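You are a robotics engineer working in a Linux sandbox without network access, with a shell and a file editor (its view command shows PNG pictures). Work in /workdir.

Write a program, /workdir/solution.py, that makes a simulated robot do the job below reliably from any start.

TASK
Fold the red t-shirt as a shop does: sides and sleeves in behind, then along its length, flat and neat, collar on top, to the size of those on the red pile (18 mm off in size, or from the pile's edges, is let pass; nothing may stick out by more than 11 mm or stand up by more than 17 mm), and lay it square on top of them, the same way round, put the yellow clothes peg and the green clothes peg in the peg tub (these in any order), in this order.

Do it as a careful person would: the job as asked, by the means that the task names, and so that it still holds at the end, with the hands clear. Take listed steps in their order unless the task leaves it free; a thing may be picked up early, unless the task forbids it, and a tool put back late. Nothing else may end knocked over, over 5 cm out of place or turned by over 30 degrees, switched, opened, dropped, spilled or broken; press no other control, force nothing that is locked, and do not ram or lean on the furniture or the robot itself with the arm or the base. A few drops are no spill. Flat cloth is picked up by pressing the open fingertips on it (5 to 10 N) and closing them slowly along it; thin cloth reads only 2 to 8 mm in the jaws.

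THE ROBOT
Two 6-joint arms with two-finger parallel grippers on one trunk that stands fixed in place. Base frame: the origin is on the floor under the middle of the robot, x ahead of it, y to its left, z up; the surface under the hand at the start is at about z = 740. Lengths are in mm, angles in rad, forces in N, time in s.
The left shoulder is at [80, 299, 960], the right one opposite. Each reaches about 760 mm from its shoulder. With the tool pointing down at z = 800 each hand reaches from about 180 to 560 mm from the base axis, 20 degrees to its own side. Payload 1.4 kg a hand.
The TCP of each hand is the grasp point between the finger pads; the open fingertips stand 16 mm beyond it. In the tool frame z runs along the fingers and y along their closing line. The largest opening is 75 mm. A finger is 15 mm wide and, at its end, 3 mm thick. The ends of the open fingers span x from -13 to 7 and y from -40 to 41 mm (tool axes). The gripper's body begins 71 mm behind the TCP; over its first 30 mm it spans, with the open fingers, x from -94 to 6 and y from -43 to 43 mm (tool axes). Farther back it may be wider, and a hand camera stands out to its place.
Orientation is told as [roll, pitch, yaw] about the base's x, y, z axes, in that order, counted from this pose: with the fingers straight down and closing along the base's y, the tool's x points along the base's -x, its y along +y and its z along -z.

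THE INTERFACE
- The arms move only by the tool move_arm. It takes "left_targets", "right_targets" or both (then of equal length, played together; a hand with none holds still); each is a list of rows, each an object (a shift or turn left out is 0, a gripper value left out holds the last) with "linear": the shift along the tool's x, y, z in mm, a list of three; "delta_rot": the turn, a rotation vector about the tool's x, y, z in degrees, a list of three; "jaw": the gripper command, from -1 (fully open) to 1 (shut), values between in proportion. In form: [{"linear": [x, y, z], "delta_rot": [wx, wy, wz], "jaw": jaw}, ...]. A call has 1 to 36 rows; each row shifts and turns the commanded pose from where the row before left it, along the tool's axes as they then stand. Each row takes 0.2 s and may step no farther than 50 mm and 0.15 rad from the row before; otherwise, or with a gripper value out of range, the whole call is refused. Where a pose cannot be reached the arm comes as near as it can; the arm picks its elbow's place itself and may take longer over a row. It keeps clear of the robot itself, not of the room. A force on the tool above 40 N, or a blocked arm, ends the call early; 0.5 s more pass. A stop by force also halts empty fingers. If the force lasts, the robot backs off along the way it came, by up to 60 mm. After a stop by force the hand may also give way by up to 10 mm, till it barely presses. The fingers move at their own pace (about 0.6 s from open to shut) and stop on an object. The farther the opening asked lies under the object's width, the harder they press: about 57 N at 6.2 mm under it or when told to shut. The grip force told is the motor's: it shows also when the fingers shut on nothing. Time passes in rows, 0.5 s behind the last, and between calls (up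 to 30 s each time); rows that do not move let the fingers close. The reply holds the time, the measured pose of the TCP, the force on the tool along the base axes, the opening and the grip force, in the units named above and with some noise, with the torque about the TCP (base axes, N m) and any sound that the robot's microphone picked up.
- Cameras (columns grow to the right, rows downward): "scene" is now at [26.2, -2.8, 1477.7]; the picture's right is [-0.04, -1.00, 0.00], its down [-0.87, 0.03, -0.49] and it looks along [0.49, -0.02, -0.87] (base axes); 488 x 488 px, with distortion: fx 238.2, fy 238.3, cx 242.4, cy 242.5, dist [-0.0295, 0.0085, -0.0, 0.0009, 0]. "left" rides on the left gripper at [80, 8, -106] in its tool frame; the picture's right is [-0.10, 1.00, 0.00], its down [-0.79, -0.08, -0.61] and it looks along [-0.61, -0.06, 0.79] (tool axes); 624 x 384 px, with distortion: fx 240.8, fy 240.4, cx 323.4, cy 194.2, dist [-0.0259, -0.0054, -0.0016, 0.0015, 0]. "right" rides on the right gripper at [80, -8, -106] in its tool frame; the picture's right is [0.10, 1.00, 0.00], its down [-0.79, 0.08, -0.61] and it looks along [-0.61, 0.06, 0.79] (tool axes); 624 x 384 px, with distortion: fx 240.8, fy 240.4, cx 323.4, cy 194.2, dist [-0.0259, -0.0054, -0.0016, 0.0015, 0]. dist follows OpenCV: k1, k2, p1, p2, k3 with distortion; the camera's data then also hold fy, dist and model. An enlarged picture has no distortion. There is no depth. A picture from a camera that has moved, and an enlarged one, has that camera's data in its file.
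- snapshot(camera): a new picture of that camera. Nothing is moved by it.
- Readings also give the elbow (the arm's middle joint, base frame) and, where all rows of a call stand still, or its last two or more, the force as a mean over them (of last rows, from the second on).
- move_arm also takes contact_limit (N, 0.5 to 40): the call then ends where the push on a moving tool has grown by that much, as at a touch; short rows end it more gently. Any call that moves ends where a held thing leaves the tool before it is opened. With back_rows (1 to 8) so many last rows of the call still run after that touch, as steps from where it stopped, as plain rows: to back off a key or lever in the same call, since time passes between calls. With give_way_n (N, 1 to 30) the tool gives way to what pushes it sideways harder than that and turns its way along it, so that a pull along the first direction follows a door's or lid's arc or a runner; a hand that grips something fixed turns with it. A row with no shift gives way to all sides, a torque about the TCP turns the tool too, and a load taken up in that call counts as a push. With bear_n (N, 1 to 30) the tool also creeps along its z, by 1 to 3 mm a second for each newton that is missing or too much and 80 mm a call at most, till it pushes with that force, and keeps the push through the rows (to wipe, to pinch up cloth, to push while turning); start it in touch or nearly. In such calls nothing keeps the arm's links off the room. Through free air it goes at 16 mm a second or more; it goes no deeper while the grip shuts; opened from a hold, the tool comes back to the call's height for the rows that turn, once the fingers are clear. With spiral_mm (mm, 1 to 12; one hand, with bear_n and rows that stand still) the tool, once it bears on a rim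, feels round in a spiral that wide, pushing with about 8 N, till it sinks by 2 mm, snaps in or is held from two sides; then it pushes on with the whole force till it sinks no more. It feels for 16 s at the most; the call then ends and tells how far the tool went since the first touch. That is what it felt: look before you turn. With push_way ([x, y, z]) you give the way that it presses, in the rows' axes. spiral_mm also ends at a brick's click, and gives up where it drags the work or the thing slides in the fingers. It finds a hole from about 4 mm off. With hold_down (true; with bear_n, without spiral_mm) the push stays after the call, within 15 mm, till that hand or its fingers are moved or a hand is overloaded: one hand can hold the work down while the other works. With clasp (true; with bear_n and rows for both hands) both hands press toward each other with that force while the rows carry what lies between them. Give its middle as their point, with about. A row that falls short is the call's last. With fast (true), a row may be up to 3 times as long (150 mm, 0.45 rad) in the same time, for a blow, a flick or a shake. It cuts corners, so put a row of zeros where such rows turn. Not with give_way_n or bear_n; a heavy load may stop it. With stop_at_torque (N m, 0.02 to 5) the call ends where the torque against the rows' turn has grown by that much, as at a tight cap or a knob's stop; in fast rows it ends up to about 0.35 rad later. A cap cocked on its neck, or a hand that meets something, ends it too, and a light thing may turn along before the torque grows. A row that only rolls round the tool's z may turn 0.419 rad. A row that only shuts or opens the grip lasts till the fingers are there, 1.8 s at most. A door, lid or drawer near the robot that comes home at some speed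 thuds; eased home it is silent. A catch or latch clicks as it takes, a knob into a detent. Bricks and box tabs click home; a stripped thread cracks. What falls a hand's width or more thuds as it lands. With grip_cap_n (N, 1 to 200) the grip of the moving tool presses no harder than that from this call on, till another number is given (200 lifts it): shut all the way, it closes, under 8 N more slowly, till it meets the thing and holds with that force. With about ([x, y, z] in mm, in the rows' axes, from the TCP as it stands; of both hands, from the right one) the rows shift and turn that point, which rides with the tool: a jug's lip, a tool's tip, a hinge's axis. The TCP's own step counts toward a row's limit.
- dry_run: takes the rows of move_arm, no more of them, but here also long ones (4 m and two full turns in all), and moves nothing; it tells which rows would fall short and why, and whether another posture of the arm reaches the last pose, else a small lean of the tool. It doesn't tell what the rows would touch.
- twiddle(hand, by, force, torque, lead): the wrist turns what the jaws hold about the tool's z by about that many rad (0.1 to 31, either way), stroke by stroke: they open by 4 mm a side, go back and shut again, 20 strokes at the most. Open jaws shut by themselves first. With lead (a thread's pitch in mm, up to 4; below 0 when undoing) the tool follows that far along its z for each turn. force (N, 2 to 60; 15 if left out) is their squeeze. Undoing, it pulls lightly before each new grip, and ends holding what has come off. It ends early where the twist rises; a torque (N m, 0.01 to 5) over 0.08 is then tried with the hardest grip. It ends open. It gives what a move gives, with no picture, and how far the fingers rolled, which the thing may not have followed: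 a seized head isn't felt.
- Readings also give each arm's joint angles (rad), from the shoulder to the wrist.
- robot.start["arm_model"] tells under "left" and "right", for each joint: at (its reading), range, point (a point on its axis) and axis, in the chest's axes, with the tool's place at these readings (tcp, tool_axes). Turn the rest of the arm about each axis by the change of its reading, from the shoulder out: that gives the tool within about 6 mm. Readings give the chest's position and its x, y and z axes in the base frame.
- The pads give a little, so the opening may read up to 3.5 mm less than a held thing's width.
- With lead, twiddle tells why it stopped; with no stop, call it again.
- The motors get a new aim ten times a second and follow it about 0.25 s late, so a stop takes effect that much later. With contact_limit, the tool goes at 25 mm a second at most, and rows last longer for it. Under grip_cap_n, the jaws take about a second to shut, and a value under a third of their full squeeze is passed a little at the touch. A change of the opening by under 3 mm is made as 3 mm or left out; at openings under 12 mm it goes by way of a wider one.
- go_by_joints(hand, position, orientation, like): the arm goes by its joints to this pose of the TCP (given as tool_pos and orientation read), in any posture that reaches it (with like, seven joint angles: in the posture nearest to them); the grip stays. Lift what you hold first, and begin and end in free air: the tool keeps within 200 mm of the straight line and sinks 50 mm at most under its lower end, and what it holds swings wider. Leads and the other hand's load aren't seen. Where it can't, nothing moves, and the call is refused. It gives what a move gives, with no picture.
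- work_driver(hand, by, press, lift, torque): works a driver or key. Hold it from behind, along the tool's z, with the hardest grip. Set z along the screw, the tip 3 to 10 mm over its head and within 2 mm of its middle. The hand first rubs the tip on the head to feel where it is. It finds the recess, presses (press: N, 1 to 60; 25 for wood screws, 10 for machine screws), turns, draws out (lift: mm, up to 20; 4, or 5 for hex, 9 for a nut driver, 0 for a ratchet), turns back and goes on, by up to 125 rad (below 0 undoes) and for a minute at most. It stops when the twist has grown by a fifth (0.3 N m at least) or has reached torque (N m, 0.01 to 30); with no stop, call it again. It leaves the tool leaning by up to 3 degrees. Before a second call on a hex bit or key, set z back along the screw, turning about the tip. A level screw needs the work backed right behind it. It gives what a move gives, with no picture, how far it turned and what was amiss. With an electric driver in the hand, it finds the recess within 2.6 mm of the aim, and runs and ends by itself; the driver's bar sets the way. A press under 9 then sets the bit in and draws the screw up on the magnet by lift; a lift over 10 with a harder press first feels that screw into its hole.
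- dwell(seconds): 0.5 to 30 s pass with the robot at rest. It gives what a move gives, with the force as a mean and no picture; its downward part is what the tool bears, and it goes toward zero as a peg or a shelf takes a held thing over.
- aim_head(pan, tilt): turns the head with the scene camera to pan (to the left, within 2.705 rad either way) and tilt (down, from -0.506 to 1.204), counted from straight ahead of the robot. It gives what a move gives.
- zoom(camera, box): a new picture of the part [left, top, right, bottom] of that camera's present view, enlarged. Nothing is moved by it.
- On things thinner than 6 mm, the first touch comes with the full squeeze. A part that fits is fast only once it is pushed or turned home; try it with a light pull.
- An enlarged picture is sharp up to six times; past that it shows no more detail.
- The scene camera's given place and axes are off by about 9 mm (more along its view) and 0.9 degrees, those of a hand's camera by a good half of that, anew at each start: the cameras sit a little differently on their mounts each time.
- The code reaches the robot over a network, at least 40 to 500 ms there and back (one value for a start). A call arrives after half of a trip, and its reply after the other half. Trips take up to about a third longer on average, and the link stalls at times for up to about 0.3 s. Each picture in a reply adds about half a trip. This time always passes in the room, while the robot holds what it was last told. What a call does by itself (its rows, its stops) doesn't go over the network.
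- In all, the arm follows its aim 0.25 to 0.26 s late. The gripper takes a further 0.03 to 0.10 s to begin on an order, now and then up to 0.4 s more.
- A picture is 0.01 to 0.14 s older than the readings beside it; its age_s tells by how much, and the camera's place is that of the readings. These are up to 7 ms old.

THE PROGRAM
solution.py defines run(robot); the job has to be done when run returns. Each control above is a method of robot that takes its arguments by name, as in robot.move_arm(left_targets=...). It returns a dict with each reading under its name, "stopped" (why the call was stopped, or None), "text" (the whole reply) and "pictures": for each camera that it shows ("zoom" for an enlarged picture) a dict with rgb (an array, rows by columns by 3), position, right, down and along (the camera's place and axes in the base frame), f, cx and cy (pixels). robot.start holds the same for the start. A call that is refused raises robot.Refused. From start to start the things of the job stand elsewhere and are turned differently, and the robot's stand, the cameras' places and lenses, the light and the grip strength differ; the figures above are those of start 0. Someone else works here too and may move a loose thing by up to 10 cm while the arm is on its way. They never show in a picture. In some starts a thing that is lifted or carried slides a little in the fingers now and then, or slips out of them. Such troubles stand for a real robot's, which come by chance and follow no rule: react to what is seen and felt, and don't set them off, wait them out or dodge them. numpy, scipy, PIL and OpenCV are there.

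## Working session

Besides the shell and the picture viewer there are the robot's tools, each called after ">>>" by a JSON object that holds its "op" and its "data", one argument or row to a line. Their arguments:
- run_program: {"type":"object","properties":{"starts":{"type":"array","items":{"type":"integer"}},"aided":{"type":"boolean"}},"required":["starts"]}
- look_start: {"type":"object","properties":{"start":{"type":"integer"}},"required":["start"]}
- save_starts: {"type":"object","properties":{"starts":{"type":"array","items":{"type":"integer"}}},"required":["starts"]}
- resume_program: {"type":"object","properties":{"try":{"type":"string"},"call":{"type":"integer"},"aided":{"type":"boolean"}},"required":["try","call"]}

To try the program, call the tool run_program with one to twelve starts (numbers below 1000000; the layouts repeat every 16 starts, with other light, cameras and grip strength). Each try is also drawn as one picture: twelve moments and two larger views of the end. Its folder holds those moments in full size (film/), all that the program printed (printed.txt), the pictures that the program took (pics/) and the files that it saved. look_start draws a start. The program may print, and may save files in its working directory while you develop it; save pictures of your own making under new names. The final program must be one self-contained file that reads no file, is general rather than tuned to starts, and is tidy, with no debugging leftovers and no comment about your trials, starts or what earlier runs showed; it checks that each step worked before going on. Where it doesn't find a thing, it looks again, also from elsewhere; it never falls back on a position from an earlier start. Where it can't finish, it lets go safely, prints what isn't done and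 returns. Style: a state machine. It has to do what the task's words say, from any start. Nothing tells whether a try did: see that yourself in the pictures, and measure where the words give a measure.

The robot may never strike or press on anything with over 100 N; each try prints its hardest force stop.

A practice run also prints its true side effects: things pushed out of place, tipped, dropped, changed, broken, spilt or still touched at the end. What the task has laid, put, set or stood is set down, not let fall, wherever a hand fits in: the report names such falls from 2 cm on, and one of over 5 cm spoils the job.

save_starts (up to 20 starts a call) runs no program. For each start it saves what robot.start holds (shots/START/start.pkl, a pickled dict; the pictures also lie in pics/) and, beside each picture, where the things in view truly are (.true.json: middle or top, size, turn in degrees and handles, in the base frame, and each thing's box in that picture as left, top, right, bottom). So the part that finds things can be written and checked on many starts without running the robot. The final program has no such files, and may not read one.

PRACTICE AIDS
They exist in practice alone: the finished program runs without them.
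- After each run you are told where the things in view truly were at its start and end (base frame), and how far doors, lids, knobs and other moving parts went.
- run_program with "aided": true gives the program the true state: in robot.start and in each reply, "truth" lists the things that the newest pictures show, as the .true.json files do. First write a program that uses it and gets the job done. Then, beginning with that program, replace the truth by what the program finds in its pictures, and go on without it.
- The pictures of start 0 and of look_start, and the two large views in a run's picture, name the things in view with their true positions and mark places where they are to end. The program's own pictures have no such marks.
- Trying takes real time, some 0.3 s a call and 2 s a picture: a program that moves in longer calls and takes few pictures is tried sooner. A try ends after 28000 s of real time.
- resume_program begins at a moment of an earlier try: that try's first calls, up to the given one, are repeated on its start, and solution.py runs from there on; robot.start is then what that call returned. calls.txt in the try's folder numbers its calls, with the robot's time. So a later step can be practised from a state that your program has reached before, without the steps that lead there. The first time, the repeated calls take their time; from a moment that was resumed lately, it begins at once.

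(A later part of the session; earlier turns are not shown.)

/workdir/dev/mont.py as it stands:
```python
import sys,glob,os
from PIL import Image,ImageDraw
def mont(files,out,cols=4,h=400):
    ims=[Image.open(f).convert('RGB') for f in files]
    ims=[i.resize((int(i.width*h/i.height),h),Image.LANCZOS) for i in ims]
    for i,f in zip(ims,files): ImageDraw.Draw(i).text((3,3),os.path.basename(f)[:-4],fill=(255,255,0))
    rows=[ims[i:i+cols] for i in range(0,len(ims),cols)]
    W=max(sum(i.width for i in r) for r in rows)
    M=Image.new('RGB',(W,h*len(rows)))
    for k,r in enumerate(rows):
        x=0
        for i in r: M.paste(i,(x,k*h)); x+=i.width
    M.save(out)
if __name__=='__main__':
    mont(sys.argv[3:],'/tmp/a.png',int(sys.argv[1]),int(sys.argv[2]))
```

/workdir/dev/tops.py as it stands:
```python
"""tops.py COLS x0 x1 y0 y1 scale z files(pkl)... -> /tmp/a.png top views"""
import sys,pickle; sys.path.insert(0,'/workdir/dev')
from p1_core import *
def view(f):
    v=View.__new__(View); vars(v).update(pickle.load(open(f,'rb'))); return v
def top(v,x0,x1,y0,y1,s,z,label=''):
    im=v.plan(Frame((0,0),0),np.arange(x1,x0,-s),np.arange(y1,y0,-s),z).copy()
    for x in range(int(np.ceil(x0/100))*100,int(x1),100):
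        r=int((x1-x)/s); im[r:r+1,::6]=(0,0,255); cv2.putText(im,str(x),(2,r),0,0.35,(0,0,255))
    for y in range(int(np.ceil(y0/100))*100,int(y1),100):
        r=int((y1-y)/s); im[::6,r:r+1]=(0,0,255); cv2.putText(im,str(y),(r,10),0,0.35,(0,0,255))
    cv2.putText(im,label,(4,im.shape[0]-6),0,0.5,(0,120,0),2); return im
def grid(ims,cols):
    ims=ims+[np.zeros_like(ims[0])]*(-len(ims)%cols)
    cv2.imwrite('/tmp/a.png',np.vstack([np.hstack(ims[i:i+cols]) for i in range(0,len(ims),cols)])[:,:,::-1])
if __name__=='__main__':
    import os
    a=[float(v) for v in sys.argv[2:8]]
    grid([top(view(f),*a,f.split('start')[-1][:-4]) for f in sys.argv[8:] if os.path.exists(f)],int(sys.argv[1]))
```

```bash
cd /workdir; python3 dev/tops.py 4 170 760 -520 230 1.8 745 runs/023_start{0,2,3,5,6,7,9,15}/r0.pkl runs/023_start{0,2,3,5,6,7,9,15}/d0.pkl; for s in 0 2 3 5 6 7 9 15; do echo "-- $s"; grep "^{\|^widths\|^pinch widths\|^packet\|^upper\|width [0-9.]*$\|^piles\|^pile \|drag miss" runs/023_start$s/log.txt | cut -c1-220; done
```

```text
-- 0
{'mid': (44, 14, 10), 'corner': ('side', (50, 15, 12)), 'press': 6, 'press_opening': 70, 'top_u': 455, 'lean': 0.2, 'slant': 0.82}
piles [([363.0, -525.0, 771.0], -91.0), ([360.0, -534.0, 750.0], -93.0)]
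hem width 2.9
upper 215 130.63476133340626 [612.  -15.8] [626.8  -5.7] -0.07123692487414339 1.0
upper 215 166.9156227484645 [606.8  -5.7] [597.5   0.5] 1.4629458536675386 1.0
shoulder width 2.9
widths [226.  224.4] edges [-111.7  114.4] [ 113.1 -113.9] length 484.9207678615816 hem slope -2.2949605907562476 angle -55.09715348885213
pinch widths [3.0, 1.8]
packet [280.1  -1.7] 3.8385322390697056 width 282.4054181807411 slopes [-14.5  16.8  -3.8] edges [ 107.1 -113.2] size [266.1 331. ]
drag miss [7.5 4.8] [-2.8 -3.8  7.8]
piles [([439.0, -298.0, 771.0], -82.0), ([438.0, -317.0, 750.0], -85.0)]
pile now [ 432.6 -311.8] 6.186605907537444
pinch widths [3.4, 2.4]
piles [([439.0, -298.0, 771.0], -82.0), ([438.0, -317.0, 750.0], -85.0)]
drag miss [  1.7 -10.1] [-0.5  3.2  4.4]
piles [([373.0, -521.0, 771.0], -91.0), ([365.0, -545.0, 750.0], -94.0)]
pile back [9.9 4.2] 0.0
-- 2
{'mid': (56, 18, 18), 'corner': ('side', (44, 30, 14)), 'press': 14, 'press_opening': 70, 'top_u': 440, 'lean': 0.2, 'slant': 0.82}
piles [([455.0, -680.0, 771.0], -90.0), ([453.0, -689.0, 750.0], -93.0)]
peg width 18.3
hem width 5.0
upper 237.29691513445084 30.0 [ 664.3 -160.2] [ 660.2 -148.5] 1.0092390886100535 1.0
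shoulder width 2.8
widths [213.3 213.4] edges [-99.6 113.7] [ 106.  -105.8] length 490.5796719639117 hem slope -1.4610341312978226 angle -50.698280653424824
pinch widths [5.0, 2.8]
packet [265.1 -59. ] 2.8545018038966634 width 251.57158492741573 slopes [-13.3   4.6  -2.9] edges [  91.5 -109. ] size [275.6 283.2]
drag miss [-2.   8.6] [-0.1 -4.7 10.5]
piles [([431.0, -343.0, 771.0], -92.0), ([430.0, -365.0, 750.0], -93.0)]
pile now [ 426.7 -357.8] -3.734645066355243
pinch widths [7.1, 3.1]
-- 3
{'mid': (44, 14, 10), 'corner': ('fold', (50, 14, 8)), 'press': 10, 'press_opening': 30, 'top_u': 440, 'lean': 0.2, 'slant': 0.82}
piles [([403.0, -647.0, 771.0], -89.0), ([401.0, -655.0, 750.0], -91.0)]
peg width 18.1
peg width 17.4
hem width 3.0
upper 230.59898014082034 30.0 [ 657.6 -135.5] [ 657.5 -122.9] 3.3268799792517183 1.0
shoulder width 3.0
widths [212.7 215.6] edges [-102.7  109.7] [ 106.7 -104.5] length 483.5560157230516 hem slope -1.4572552241800625 angle -49.741390235843525
pinch widths [3.3, 3.3]
packet [277.2 -44.1] 0.09404567168548397 width 271.4711000760994 slopes [-21.2   7.6  -0.1] edges [  90.7 -113.1] size [259.7 292.5]
drag miss [-7.1  9.1] [ 0.1 -5.1  9.9]
piles [([404.0, -348.0, 771.0], -85.0), ([407.0, -356.0, 750.0], -87.0)]
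pile now [ 416.  -348.8] 5.663803747760953
pinch widths [7.4, 2.2]
piles [([404.0, -348.0, 771.0], -85.0), ([407.0, -356.0, 750.0], -87.0)]
drag miss [ 18.3 -31.6] [-0.9  4.   8.4]
piles [([425.0, -641.0, 771.0], -88.0), ([424.0, -652.0, 750.0], -90.0)]
pile back [22.1  5.6] 0.9999999999999887
-- 5
{'mid': (56, 18, 18), 'corner': ('fold', (40, 10, 14)), 'press': 6, 'press_opening': 70, 'top_u': 455, 'lean': 0.2, 'slant': 0.82}
piles [([457.0, -684.0, 771.0], -110.0), ([452.0, -689.0, 750.0], -113.0)]
peg width 19.2
hem width 1.6
upper 228.45041372135654 30.0 [ 670.2 -191.8] [ 668.2 -154.9] 4.291123738978605 1.0
shoulder width 2.9
widths [201.6 232.9] edges [-90.5 108.8] [ 109.8 -112.5] length 496.62770195764404 hem slope -3.901383877962718 angle -70.18973158186641
pinch widths [3.5, 3.2]
packet [ 271.5 -102.8] -0.32326997741335034 width 257.4576478281805 slopes [-17.5   7.1   0.3] edges [  99.2 -116.4] size [276.4 274.6]
drag miss [-0.4  5.4] [-1.5 -5.3 11.6]
piles [([416.0, -402.0, 771.0], -106.0), ([426.0, -461.0, 750.0], -110.0)]
pile now [ 432.2 -406.6] -16.395906938714653
pinch widths [2.9, 1.8]
-- 6
{'mid': (56, 18, 18), 'corner': ('side', (50, 15, 12)), 'press': 14, 'press_opening': 70, 'top_u': 455, 'lean': 0.2, 'slant': 0.82}
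piles [([436.0, -666.0, 771.0], -89.0), ([434.0, -674.0, 750.0], -91.0)]
peg width 18.0
hem width 3.2
shoulder width 4.2
widths [219.3 213. ] edges [-104.8  115. ] [ 108.2 -109.5] length 489.8906596998718 hem slope -0.1785041945239284 angle -42.67937415973048
pinch widths [4.2, 4.1]
packet [276.9 -50.8] -0.17647945801802398 width 263.7798641678421 slopes [-19.8   7.3   0.2] edges [ 100.4 -112.8] size [259.7 285.1]
drag miss [-9.8 12. ] [-0.6 -4.6 10.5]
piles [([422.0, -340.0, 771.0], -85.0), ([434.0, -415.0, 750.0], -89.0)]
pile now [ 415.9 -343.2] 4.903206162497496
pinch widths [6.6, 3.6]
piles [([422.0, -340.0, 771.0], -85.0), ([434.0, -415.0, 750.0], -89.0)]
drag miss [ 13.6 -34.1] [-1.8  7.3 10. ]
piles [([452.0, -665.0, 771.0], -87.0), ([459.0, -742.0, 750.0], -91.0)]
pile back [16.   0.7] 2.0000000000000027
-- 7
{'mid': (44, 14, 10), 'corner': ('fold', (40, 10, 14)), 'press': 10, 'press_opening': 70, 'top_u': 455, 'lean': 0, 'slant': 0.82}
piles [([347.0, -588.0, 771.0], -102.0), ([343.0, -601.0, 750.0], -105.0)]
peg width 18.9
hem width 3.3
upper 215 67.0610672340676 [636.6 -72.8] [644.1 -69.6] 2.7899027139184738 1.0
shoulder width 2.6
widths [218.6 218. ] edges [-99.8 118.8] [ 108.8 -109.7] length 486.3324403632738 hem slope 0.860676168566368 angle -48.3512153035121
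pinch widths [3.3, 2.2]
packet [277.6   1.4] 0.541208668338343 width 284.90538083421694 slopes [-25.8  10.7  -0.5] edges [  96.5 -121. ] size [283.3 318.1]
drag miss [6.3 7.5] [-1.5 -3.8  9.6]
piles [([428.0, -330.0, 771.0], -86.0), ([430.0, -347.0, 750.0], -89.0)]
pile now [ 430.3 -324.3] 5.094813122004334
pinch widths [4.1, 1.9]
piles [([424.0, -331.0, 771.0], -85.0), ([427.0, -347.0, 750.0], -88.0)]
drag miss [  9.8 -18.7] [-0.8  4.9 10. ]
piles [([362.0, -601.0, 771.0], -101.0), ([356.0, -625.0, 750.0], -104.0)]
pile back [17.4 -9.6] 0.9999999999999887
-- 9
{'mid': (56, 18, 18), 'corner': ('fold', (50, 14, 8)), 'press': 10, 'press_opening': 70, 'top_u': 455, 'lean': 0.2, 'slant': 1.0}
piles [([362.0, -474.0, 771.0], -77.0), ([365.0, -475.0, 750.0], -80.0)]
hem width 4.2
upper 215 159.8949306216287 [581.3  37.4] [589.2  57.2] 10.680083338998054 1.0
upper 215 194.09427106083993 [569.5  53.5] [560.4  66.8] 13.365146967579133 1.0
shoulder width 2.7
widths [209.9 205.1] edges [-91.3 119. ] [ 104.3 -103.8] length 490.7831711499264 hem slope -1.9666562677709087 angle -56.52268982673678
pinch widths [4.8, 4.8]
packet [277.7 -20.8] 1.1097797359525867 width 251.2192694910944 slopes [-12.2  18.7  -1.1] edges [106.3 -94.1] size [255.8 281.6]
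drag miss [7.6 6.6] [-0.8 -3.8  9. ]
piles [([429.0, -299.0, 771.0], -84.0), ([430.0, -306.0, 750.0], -87.0)]
pile now [ 432.5 -289.6] 7.325655503511471
pinch widths [4.9, 4.2]
piles [([429.0, -299.0, 771.0], -84.0), ([430.0, -306.0, 750.0], -87.0)]
drag miss [ 7.6 -8.9] [ 2.6  4.6 11.7]
piles [([374.0, -469.0, 771.0], -79.0), ([375.0, -474.0, 750.0], -81.0)]
pile back [12.8  2.2] -2.0000000000000027
-- 15
{'mid': (44, 30, 14), 'corner': ('fold', (40, 10, 14)), 'press': 10, 'press_opening': 70, 'top_u': 440, 'lean': 0.2, 'slant': 0.82}
piles [([383.0, -491.0, 771.0], -86.0), ([384.0, -497.0, 750.0], -89.0)]
hem width 2.8
upper 215.0 127.20426199678953 [600.7   6.5] [617.3  38.6] 7.143791318699797 0.9753086419753086
upper 215.0 189.43337862563612 [582.5  34.3] [586.5  54.5] 11.265574222650947 0.9629629629629629
upper 215.0 214.01944278322014 [571.8  51.6] [558.3  56.8] 12.888325688551587 0.9753086419753086
shoulder width 4.6
widths [211.2 223.5] edges [-96.8 113.4] [ 109.3 -110.5] length 486.0155259355458 hem slope -1.7748943483881574 angle -56.403329612785896
pinch widths [5.8, 3.7]
packet [277.8   1. ] 1.121247365104273 width 256.6383862524466 slopes [-24.7   9.4  -1.1] edges [ 78.4 -97.4] size [269.7 287.1]
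drag miss [4.6 7.1] [-2.7 -3.2  9.7]
piles [([438.0, -304.0, 771.0], -83.0), ([440.0, -309.0, 750.0], -86.0)]
pile now [ 427.9 -309. ] 6.91679999235954
```

View /tmp/a.png

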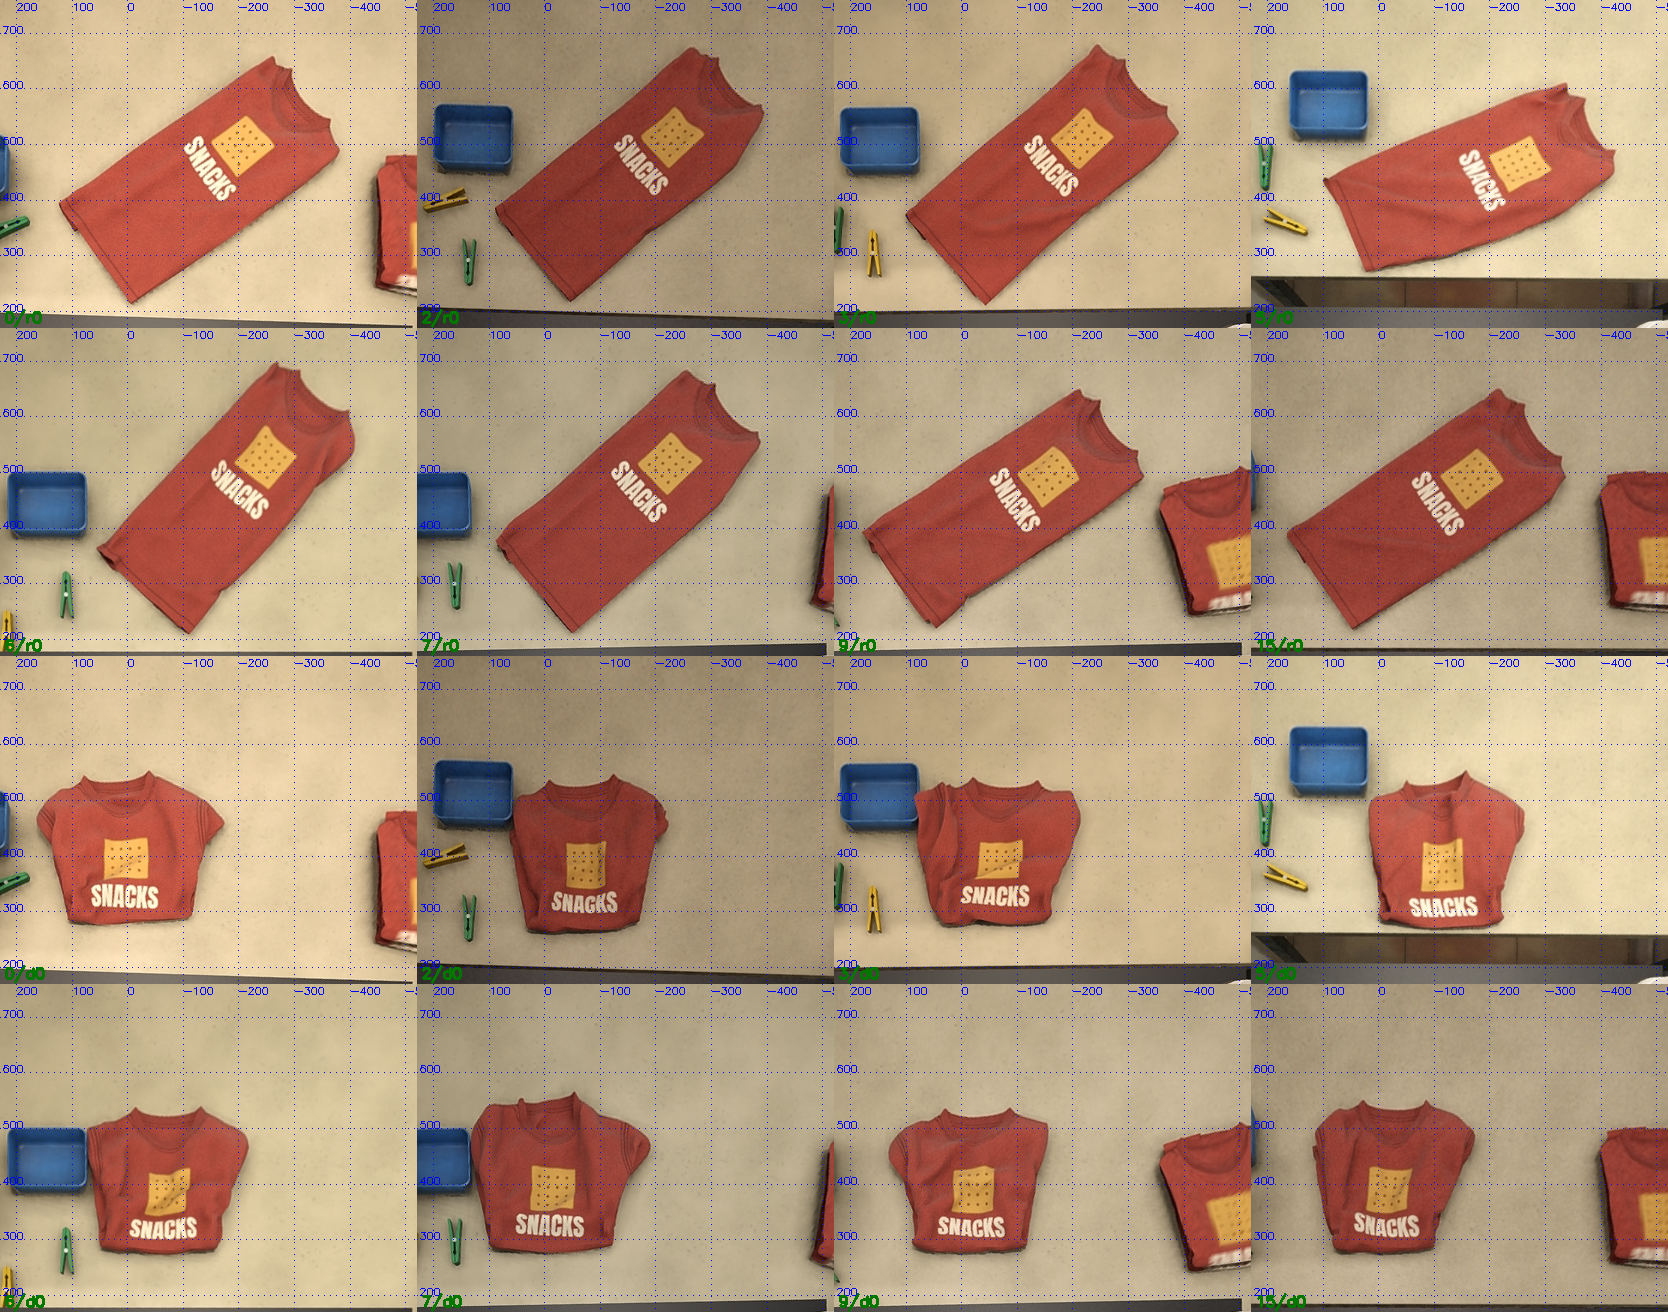

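```bash
cd /workdir && python3 dev/mont.py 5 330 runs/023_start9/c{1,2,3,4}.jpg runs/023_start9/d0z.jpg runs/023_start6/c{1,2,3,4}.jpg runs/023_start6/d0z.jpg; cp /tmp/a.png /tmp/b.png;  python3 dev/mont.py 4 260 runs/023_start{9,6,3}/c{1left,1right,2left,2right}.jpg; python3 -c "
from PIL import Image
a=Image.open('/tmp/b.png');b=Image.open('/tmp/a.png');m=Image.new('RGB',(max(a.width,b.width),a.height+b.height));m.paste(a,(0,0));m.paste(b,(0,a.height));m.save('/tmp/a.png')"; grep "^[cr][0-9] truth\|^d0 truth" runs/023_start{9,6}/log.txt | cut -c1-420
```

```text
runs/023_start9/log.txt:r0 truth {'centre': [449.0, -102.0, 748.0], 'corners': [[644.0, -222.0, 750.0], [400.0, 170.0, 744.0], [224.0, 43.0, 742.0], [484.0, -336.0, 750.0]], 'top_z': 767.0, 'own_corners': [[362.0, 155.0, 742.0], [277.0, 82.0, 742.0], [545.0, -202.0, 742.0], [487.0, -199.0, 746.0]], 'lies_open': 0.55, 'neck': [571.0, -281.0, 742.0]}
runs/023_start9/log.txt:c1 truth {'centre': [450.0, -102.0, 750.0], 'corners': [[645.0, -214.0, 748.0], [405.0, 166.0, 744.0], [229.0, 35.0, 742.0], [481.0, -333.0, 750.0]], 'top_z': 781.0, 'own_corners': [[366.0, 149.0, 742.0], [281.0, 76.0, 742.0], [544.0, -200.0, 743.0], [486.0, -197.0, 745.0]], 'lies_open': 0.5, 'neck': [570.0, -279.0, 742.0]}
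runs/023_start9/log.txt:c2 truth {'centre': [441.0, -99.0, 914.0], 'corners': [[570.0, -103.0, 850.0], [490.0, 19.0, 791.0], [309.0, -97.0, 793.0], [361.0, -218.0, 856.0]], 'top_z': 1028.0, 'own_corners': [[501.0, -21.0, 777.0], [359.0, -112.0, 776.0], [415.0, -132.0, 841.0], [489.0, -67.0, 837.0]], 'lies_open': 0.18, 'neck': [459.0, -151.0, 821.0]}
runs/023_start9/log.txt:c3 truth {'centre': [582.0, -32.0, 908.0], 'corners': [[622.0, -173.0, 861.0], [617.0, 84.0, 848.0], [512.0, 78.0, 784.0], [513.0, -131.0, 777.0]], 'top_z': 1029.0, 'own_corners': [[552.0, 71.0, 769.0], [561.0, -101.0, 762.0], [604.0, -72.0, 846.0], [579.0, 23.0, 826.0]], 'lies_open': 0.17, 'neck': [624.0, -57.0, 819.0]}
runs/023_start9/log.txt:c4 truth {'centre': [402.0, -22.0, 753.0], 'corners': [[496.0, 97.0, 759.0], [297.0, 73.0, 754.0], [296.0, -114.0, 751.0], [504.0, -161.0, 756.0]], 'top_z': 783.0, 'own_corners': [[497.0, 81.0, 756.0], [497.0, -121.0, 753.0], [475.0, -65.0, 746.0], [472.0, 36.0, 745.0]], 'lies_open': 0.31, 'neck': [527.0, -39.0, 742.0]}
runs/023_start9/log.txt:d0 truth {'centre': [399.0, -22.0, 754.0], 'corners': [[501.0, -161.0, 756.0], [479.0, 113.0, 750.0], [296.0, 83.0, 759.0], [290.0, -120.0, 755.0]], 'top_z': 787.0, 'own_corners': [[494.0, 80.0, 751.0], [494.0, -120.0, 753.0], [472.0, -64.0, 745.0], [468.0, 36.0, 745.0]], 'lies_open': 0.33, 'neck': [524.0, -38.0, 742.0]}
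runs/023_start6/log.txt:r0 truth {'centre': [476.0, -194.0, 747.0], 'corners': [[694.0, -254.0, 745.0], [370.0, 60.0, 747.0], [215.0, -107.0, 751.0], [539.0, -398.0, 752.0]], 'top_z': 771.0, 'own_corners': [[337.0, 35.0, 742.0], [256.0, -59.0, 742.0], [592.0, -256.0, 741.0], [542.0, -307.0, 746.0]], 'lies_open': 0.57, 'neck': [641.0, -339.0, 742.0]}
runs/023_start6/log.txt:c1 truth {'centre': [478.0, -195.0, 749.0], 'corners': [[693.0, -248.0, 751.0], [380.0, 55.0, 746.0], [223.0, -110.0, 752.0], [539.0, -398.0, 752.0]], 'top_z': 787.0, 'own_corners': [[348.0, 28.0, 742.0], [262.0, -64.0, 742.0], [591.0, -255.0, 741.0], [542.0, -307.0, 746.0]], 'lies_open': 0.52, 'neck': [640.0, -336.0, 742.0]}
runs/023_start6/log.txt:c2 truth {'centre': [469.0, -193.0, 917.0], 'corners': [[593.0, -148.0, 848.0], [500.0, -64.0, 796.0], [365.0, -252.0, 794.0], [435.0, -327.0, 864.0]], 'top_z': 1030.0, 'own_corners': [[526.0, -90.0, 785.0], [415.0, -226.0, 785.0], [455.0, -227.0, 841.0], [505.0, -163.0, 842.0]], 'lies_open': 0.18, 'neck': [500.0, -222.0, 816.0]}
runs/023_start6/log.txt:c3 truth {'centre': [583.0, -61.0, 914.0], 'corners': [[636.0, -195.0, 867.0], [629.0, 53.0, 853.0], [513.0, 67.0, 805.0], [542.0, -162.0, 778.0]], 'top_z': 1029.0, 'own_corners': [[549.0, 60.0, 791.0], [572.0, -128.0, 770.0], [600.0, -100.0, 843.0], [583.0, -15.0, 838.0]], 'lies_open': 0.17, 'neck': [620.0, -74.0, 815.0]}
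runs/023_start6/log.txt:c4 truth {'centre': [400.0, -61.0, 753.0], 'corners': [[491.0, -206.0, 748.0], [486.0, 72.0, 773.0], [302.0, 43.0, 766.0], [294.0, -151.0, 756.0]], 'top_z': 783.0, 'own_corners': [[481.0, 65.0, 742.0], [502.0, -140.0, 753.0], [467.0, -112.0, 752.0], [476.0, -16.0, 741.0]], 'lies_open': 0.33, 'neck': [530.0, -69.0, 742.0]}
runs/023_start6/log.txt:d0 truth {'centre': [399.0, -60.0, 754.0], 'corners': [[492.0, -206.0, 748.0], [487.0, 73.0, 773.0], [289.0, 49.0, 762.0], [292.0, -157.0, 749.0]], 'top_z': 784.0, 'own_corners': [[481.0, 65.0, 742.0], [502.0, -139.0, 753.0], [466.0, -113.0, 752.0], [476.0, -16.0, 741.0]], 'lies_open': 0.33, 'neck': [530.0, -69.0, 742.0]}
```

View /tmp/a.png

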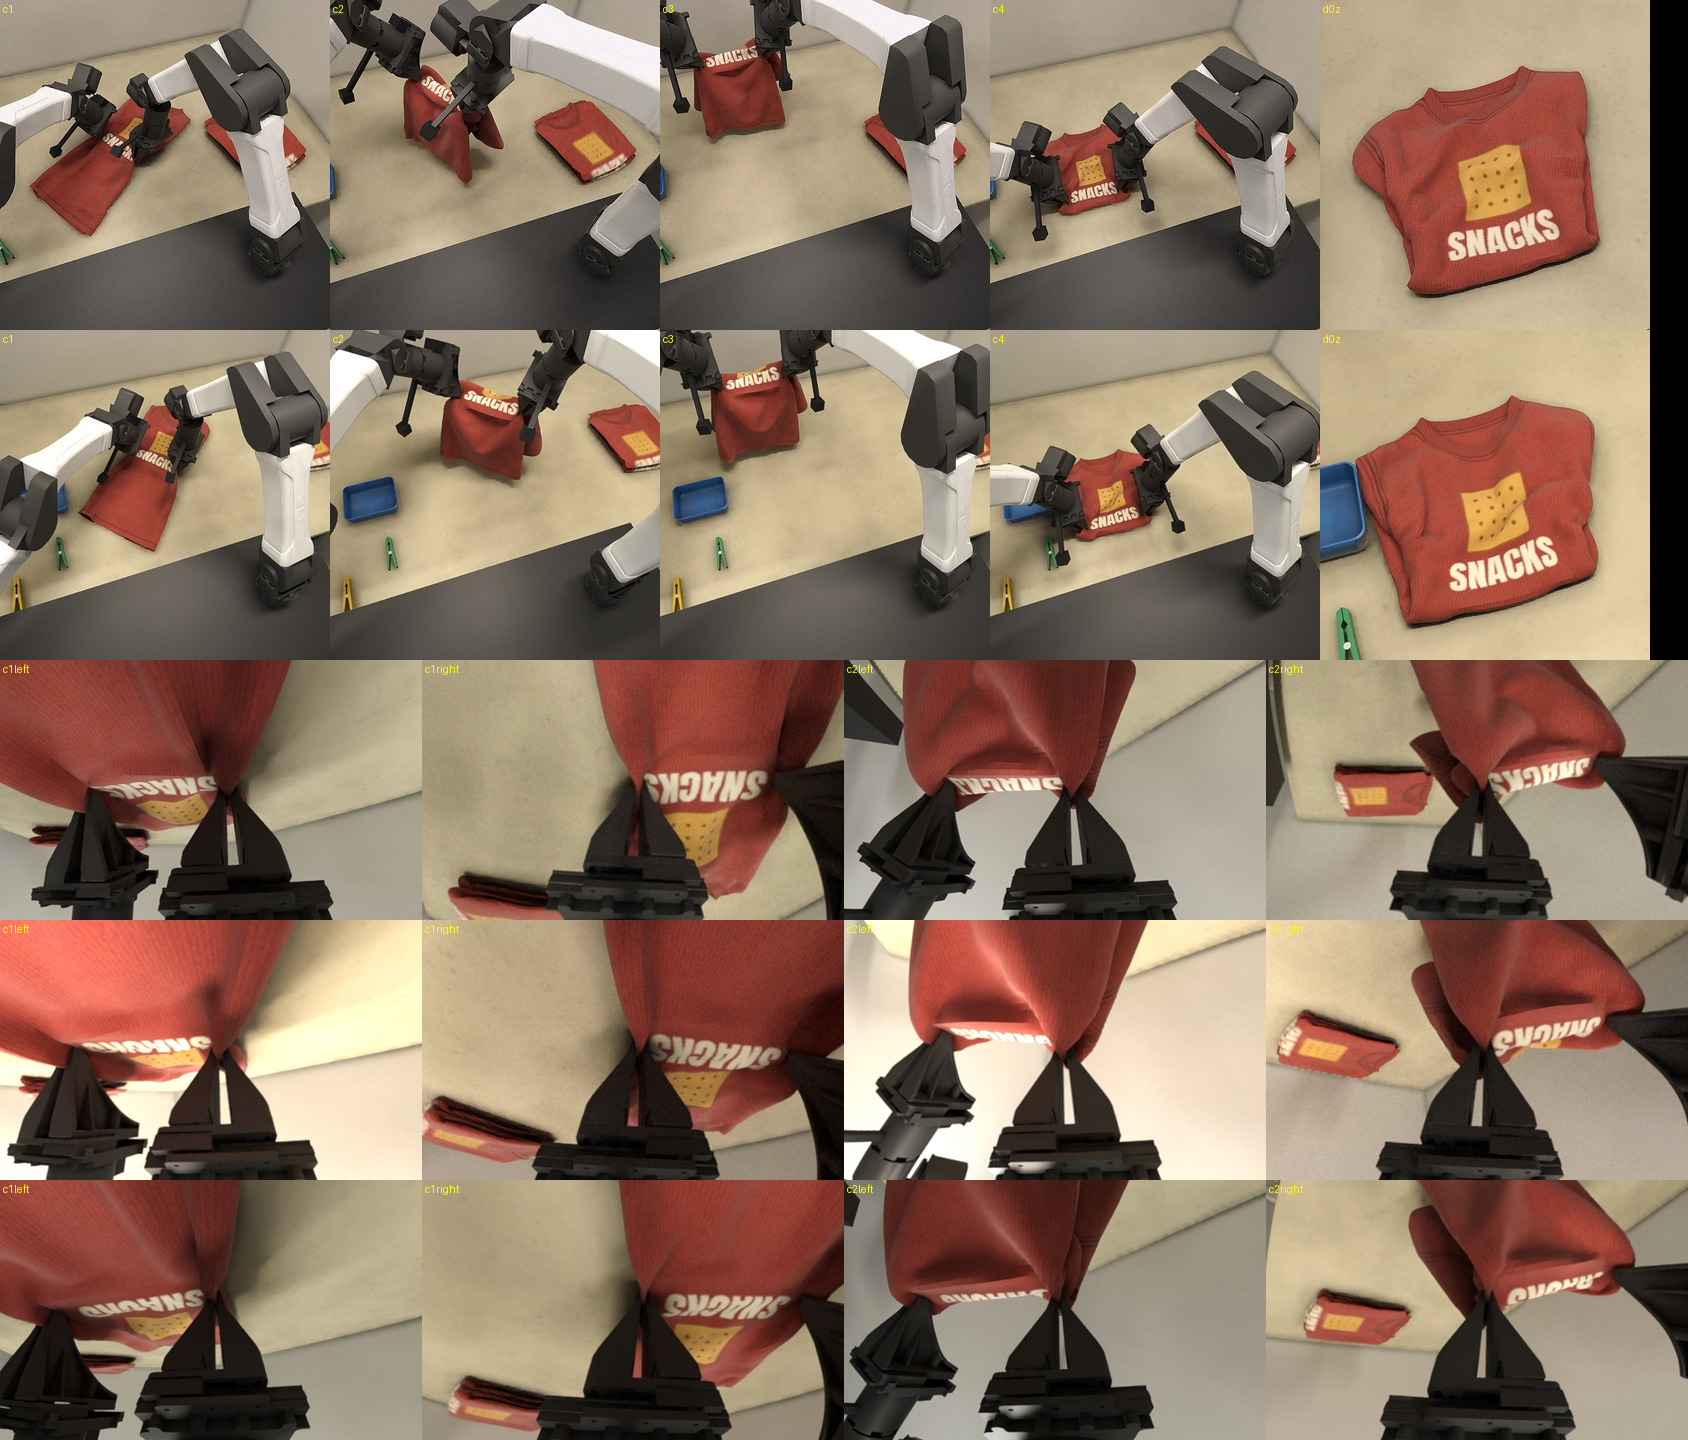

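```bash
cd /workdir && ls && ls dev && wc -l dev/*.py
```

```text
dev
pics
runs
shots
solution.py
start0
cal.py
cal2.pkl
cal2.py
cal3.py
cal4.py
clear.py
clear2.py
devlog.py
e1.py
e10.py
e11.py
e2.py
e3.py
e4.py
e5.py
e6.py
e7.py
e8.py
e9.py
fake.py
kin.py
layouts.py
lib0.py
lib1.py
mont.py
p1_core.py
p2_cloth.py
rect.py
t_cal.py
t_fake.py
t_ik.py
t_probe.py
t_reach.py
t_sh.py
tmpl.py
tops.py
    69 dev/cal.py
    64 dev/cal2.py
    41 dev/cal3.py
    25 dev/cal4.py
    32 dev/clear.py
    27 dev/clear2.py
    43 dev/devlog.py
    51 dev/e1.py
     5 dev/e10.py
   325 dev/e11.py
   105 dev/e2.py
    18 dev/e3.py
   106 dev/e4.py
    29 dev/e5.py
   237 dev/e6.py
   279 dev/e7.py
    28 dev/e8.py
    29 dev/e9.py
    26 dev/fake.py
    20 dev/kin.py
    28 dev/layouts.py
    49 dev/lib0.py
    28 dev/lib1.py
    15 dev/mont.py
   675 dev/p1_core.py
   125 dev/p2_cloth.py
    23 dev/rect.py
    23 dev/t_cal.py
    47 dev/t_fake.py
    15 dev/t_ik.py
    18 dev/t_probe.py
    16 dev/t_reach.py
    19 dev/t_sh.py
    21 dev/tmpl.py
    19 dev/tops.py
  2680 total
```

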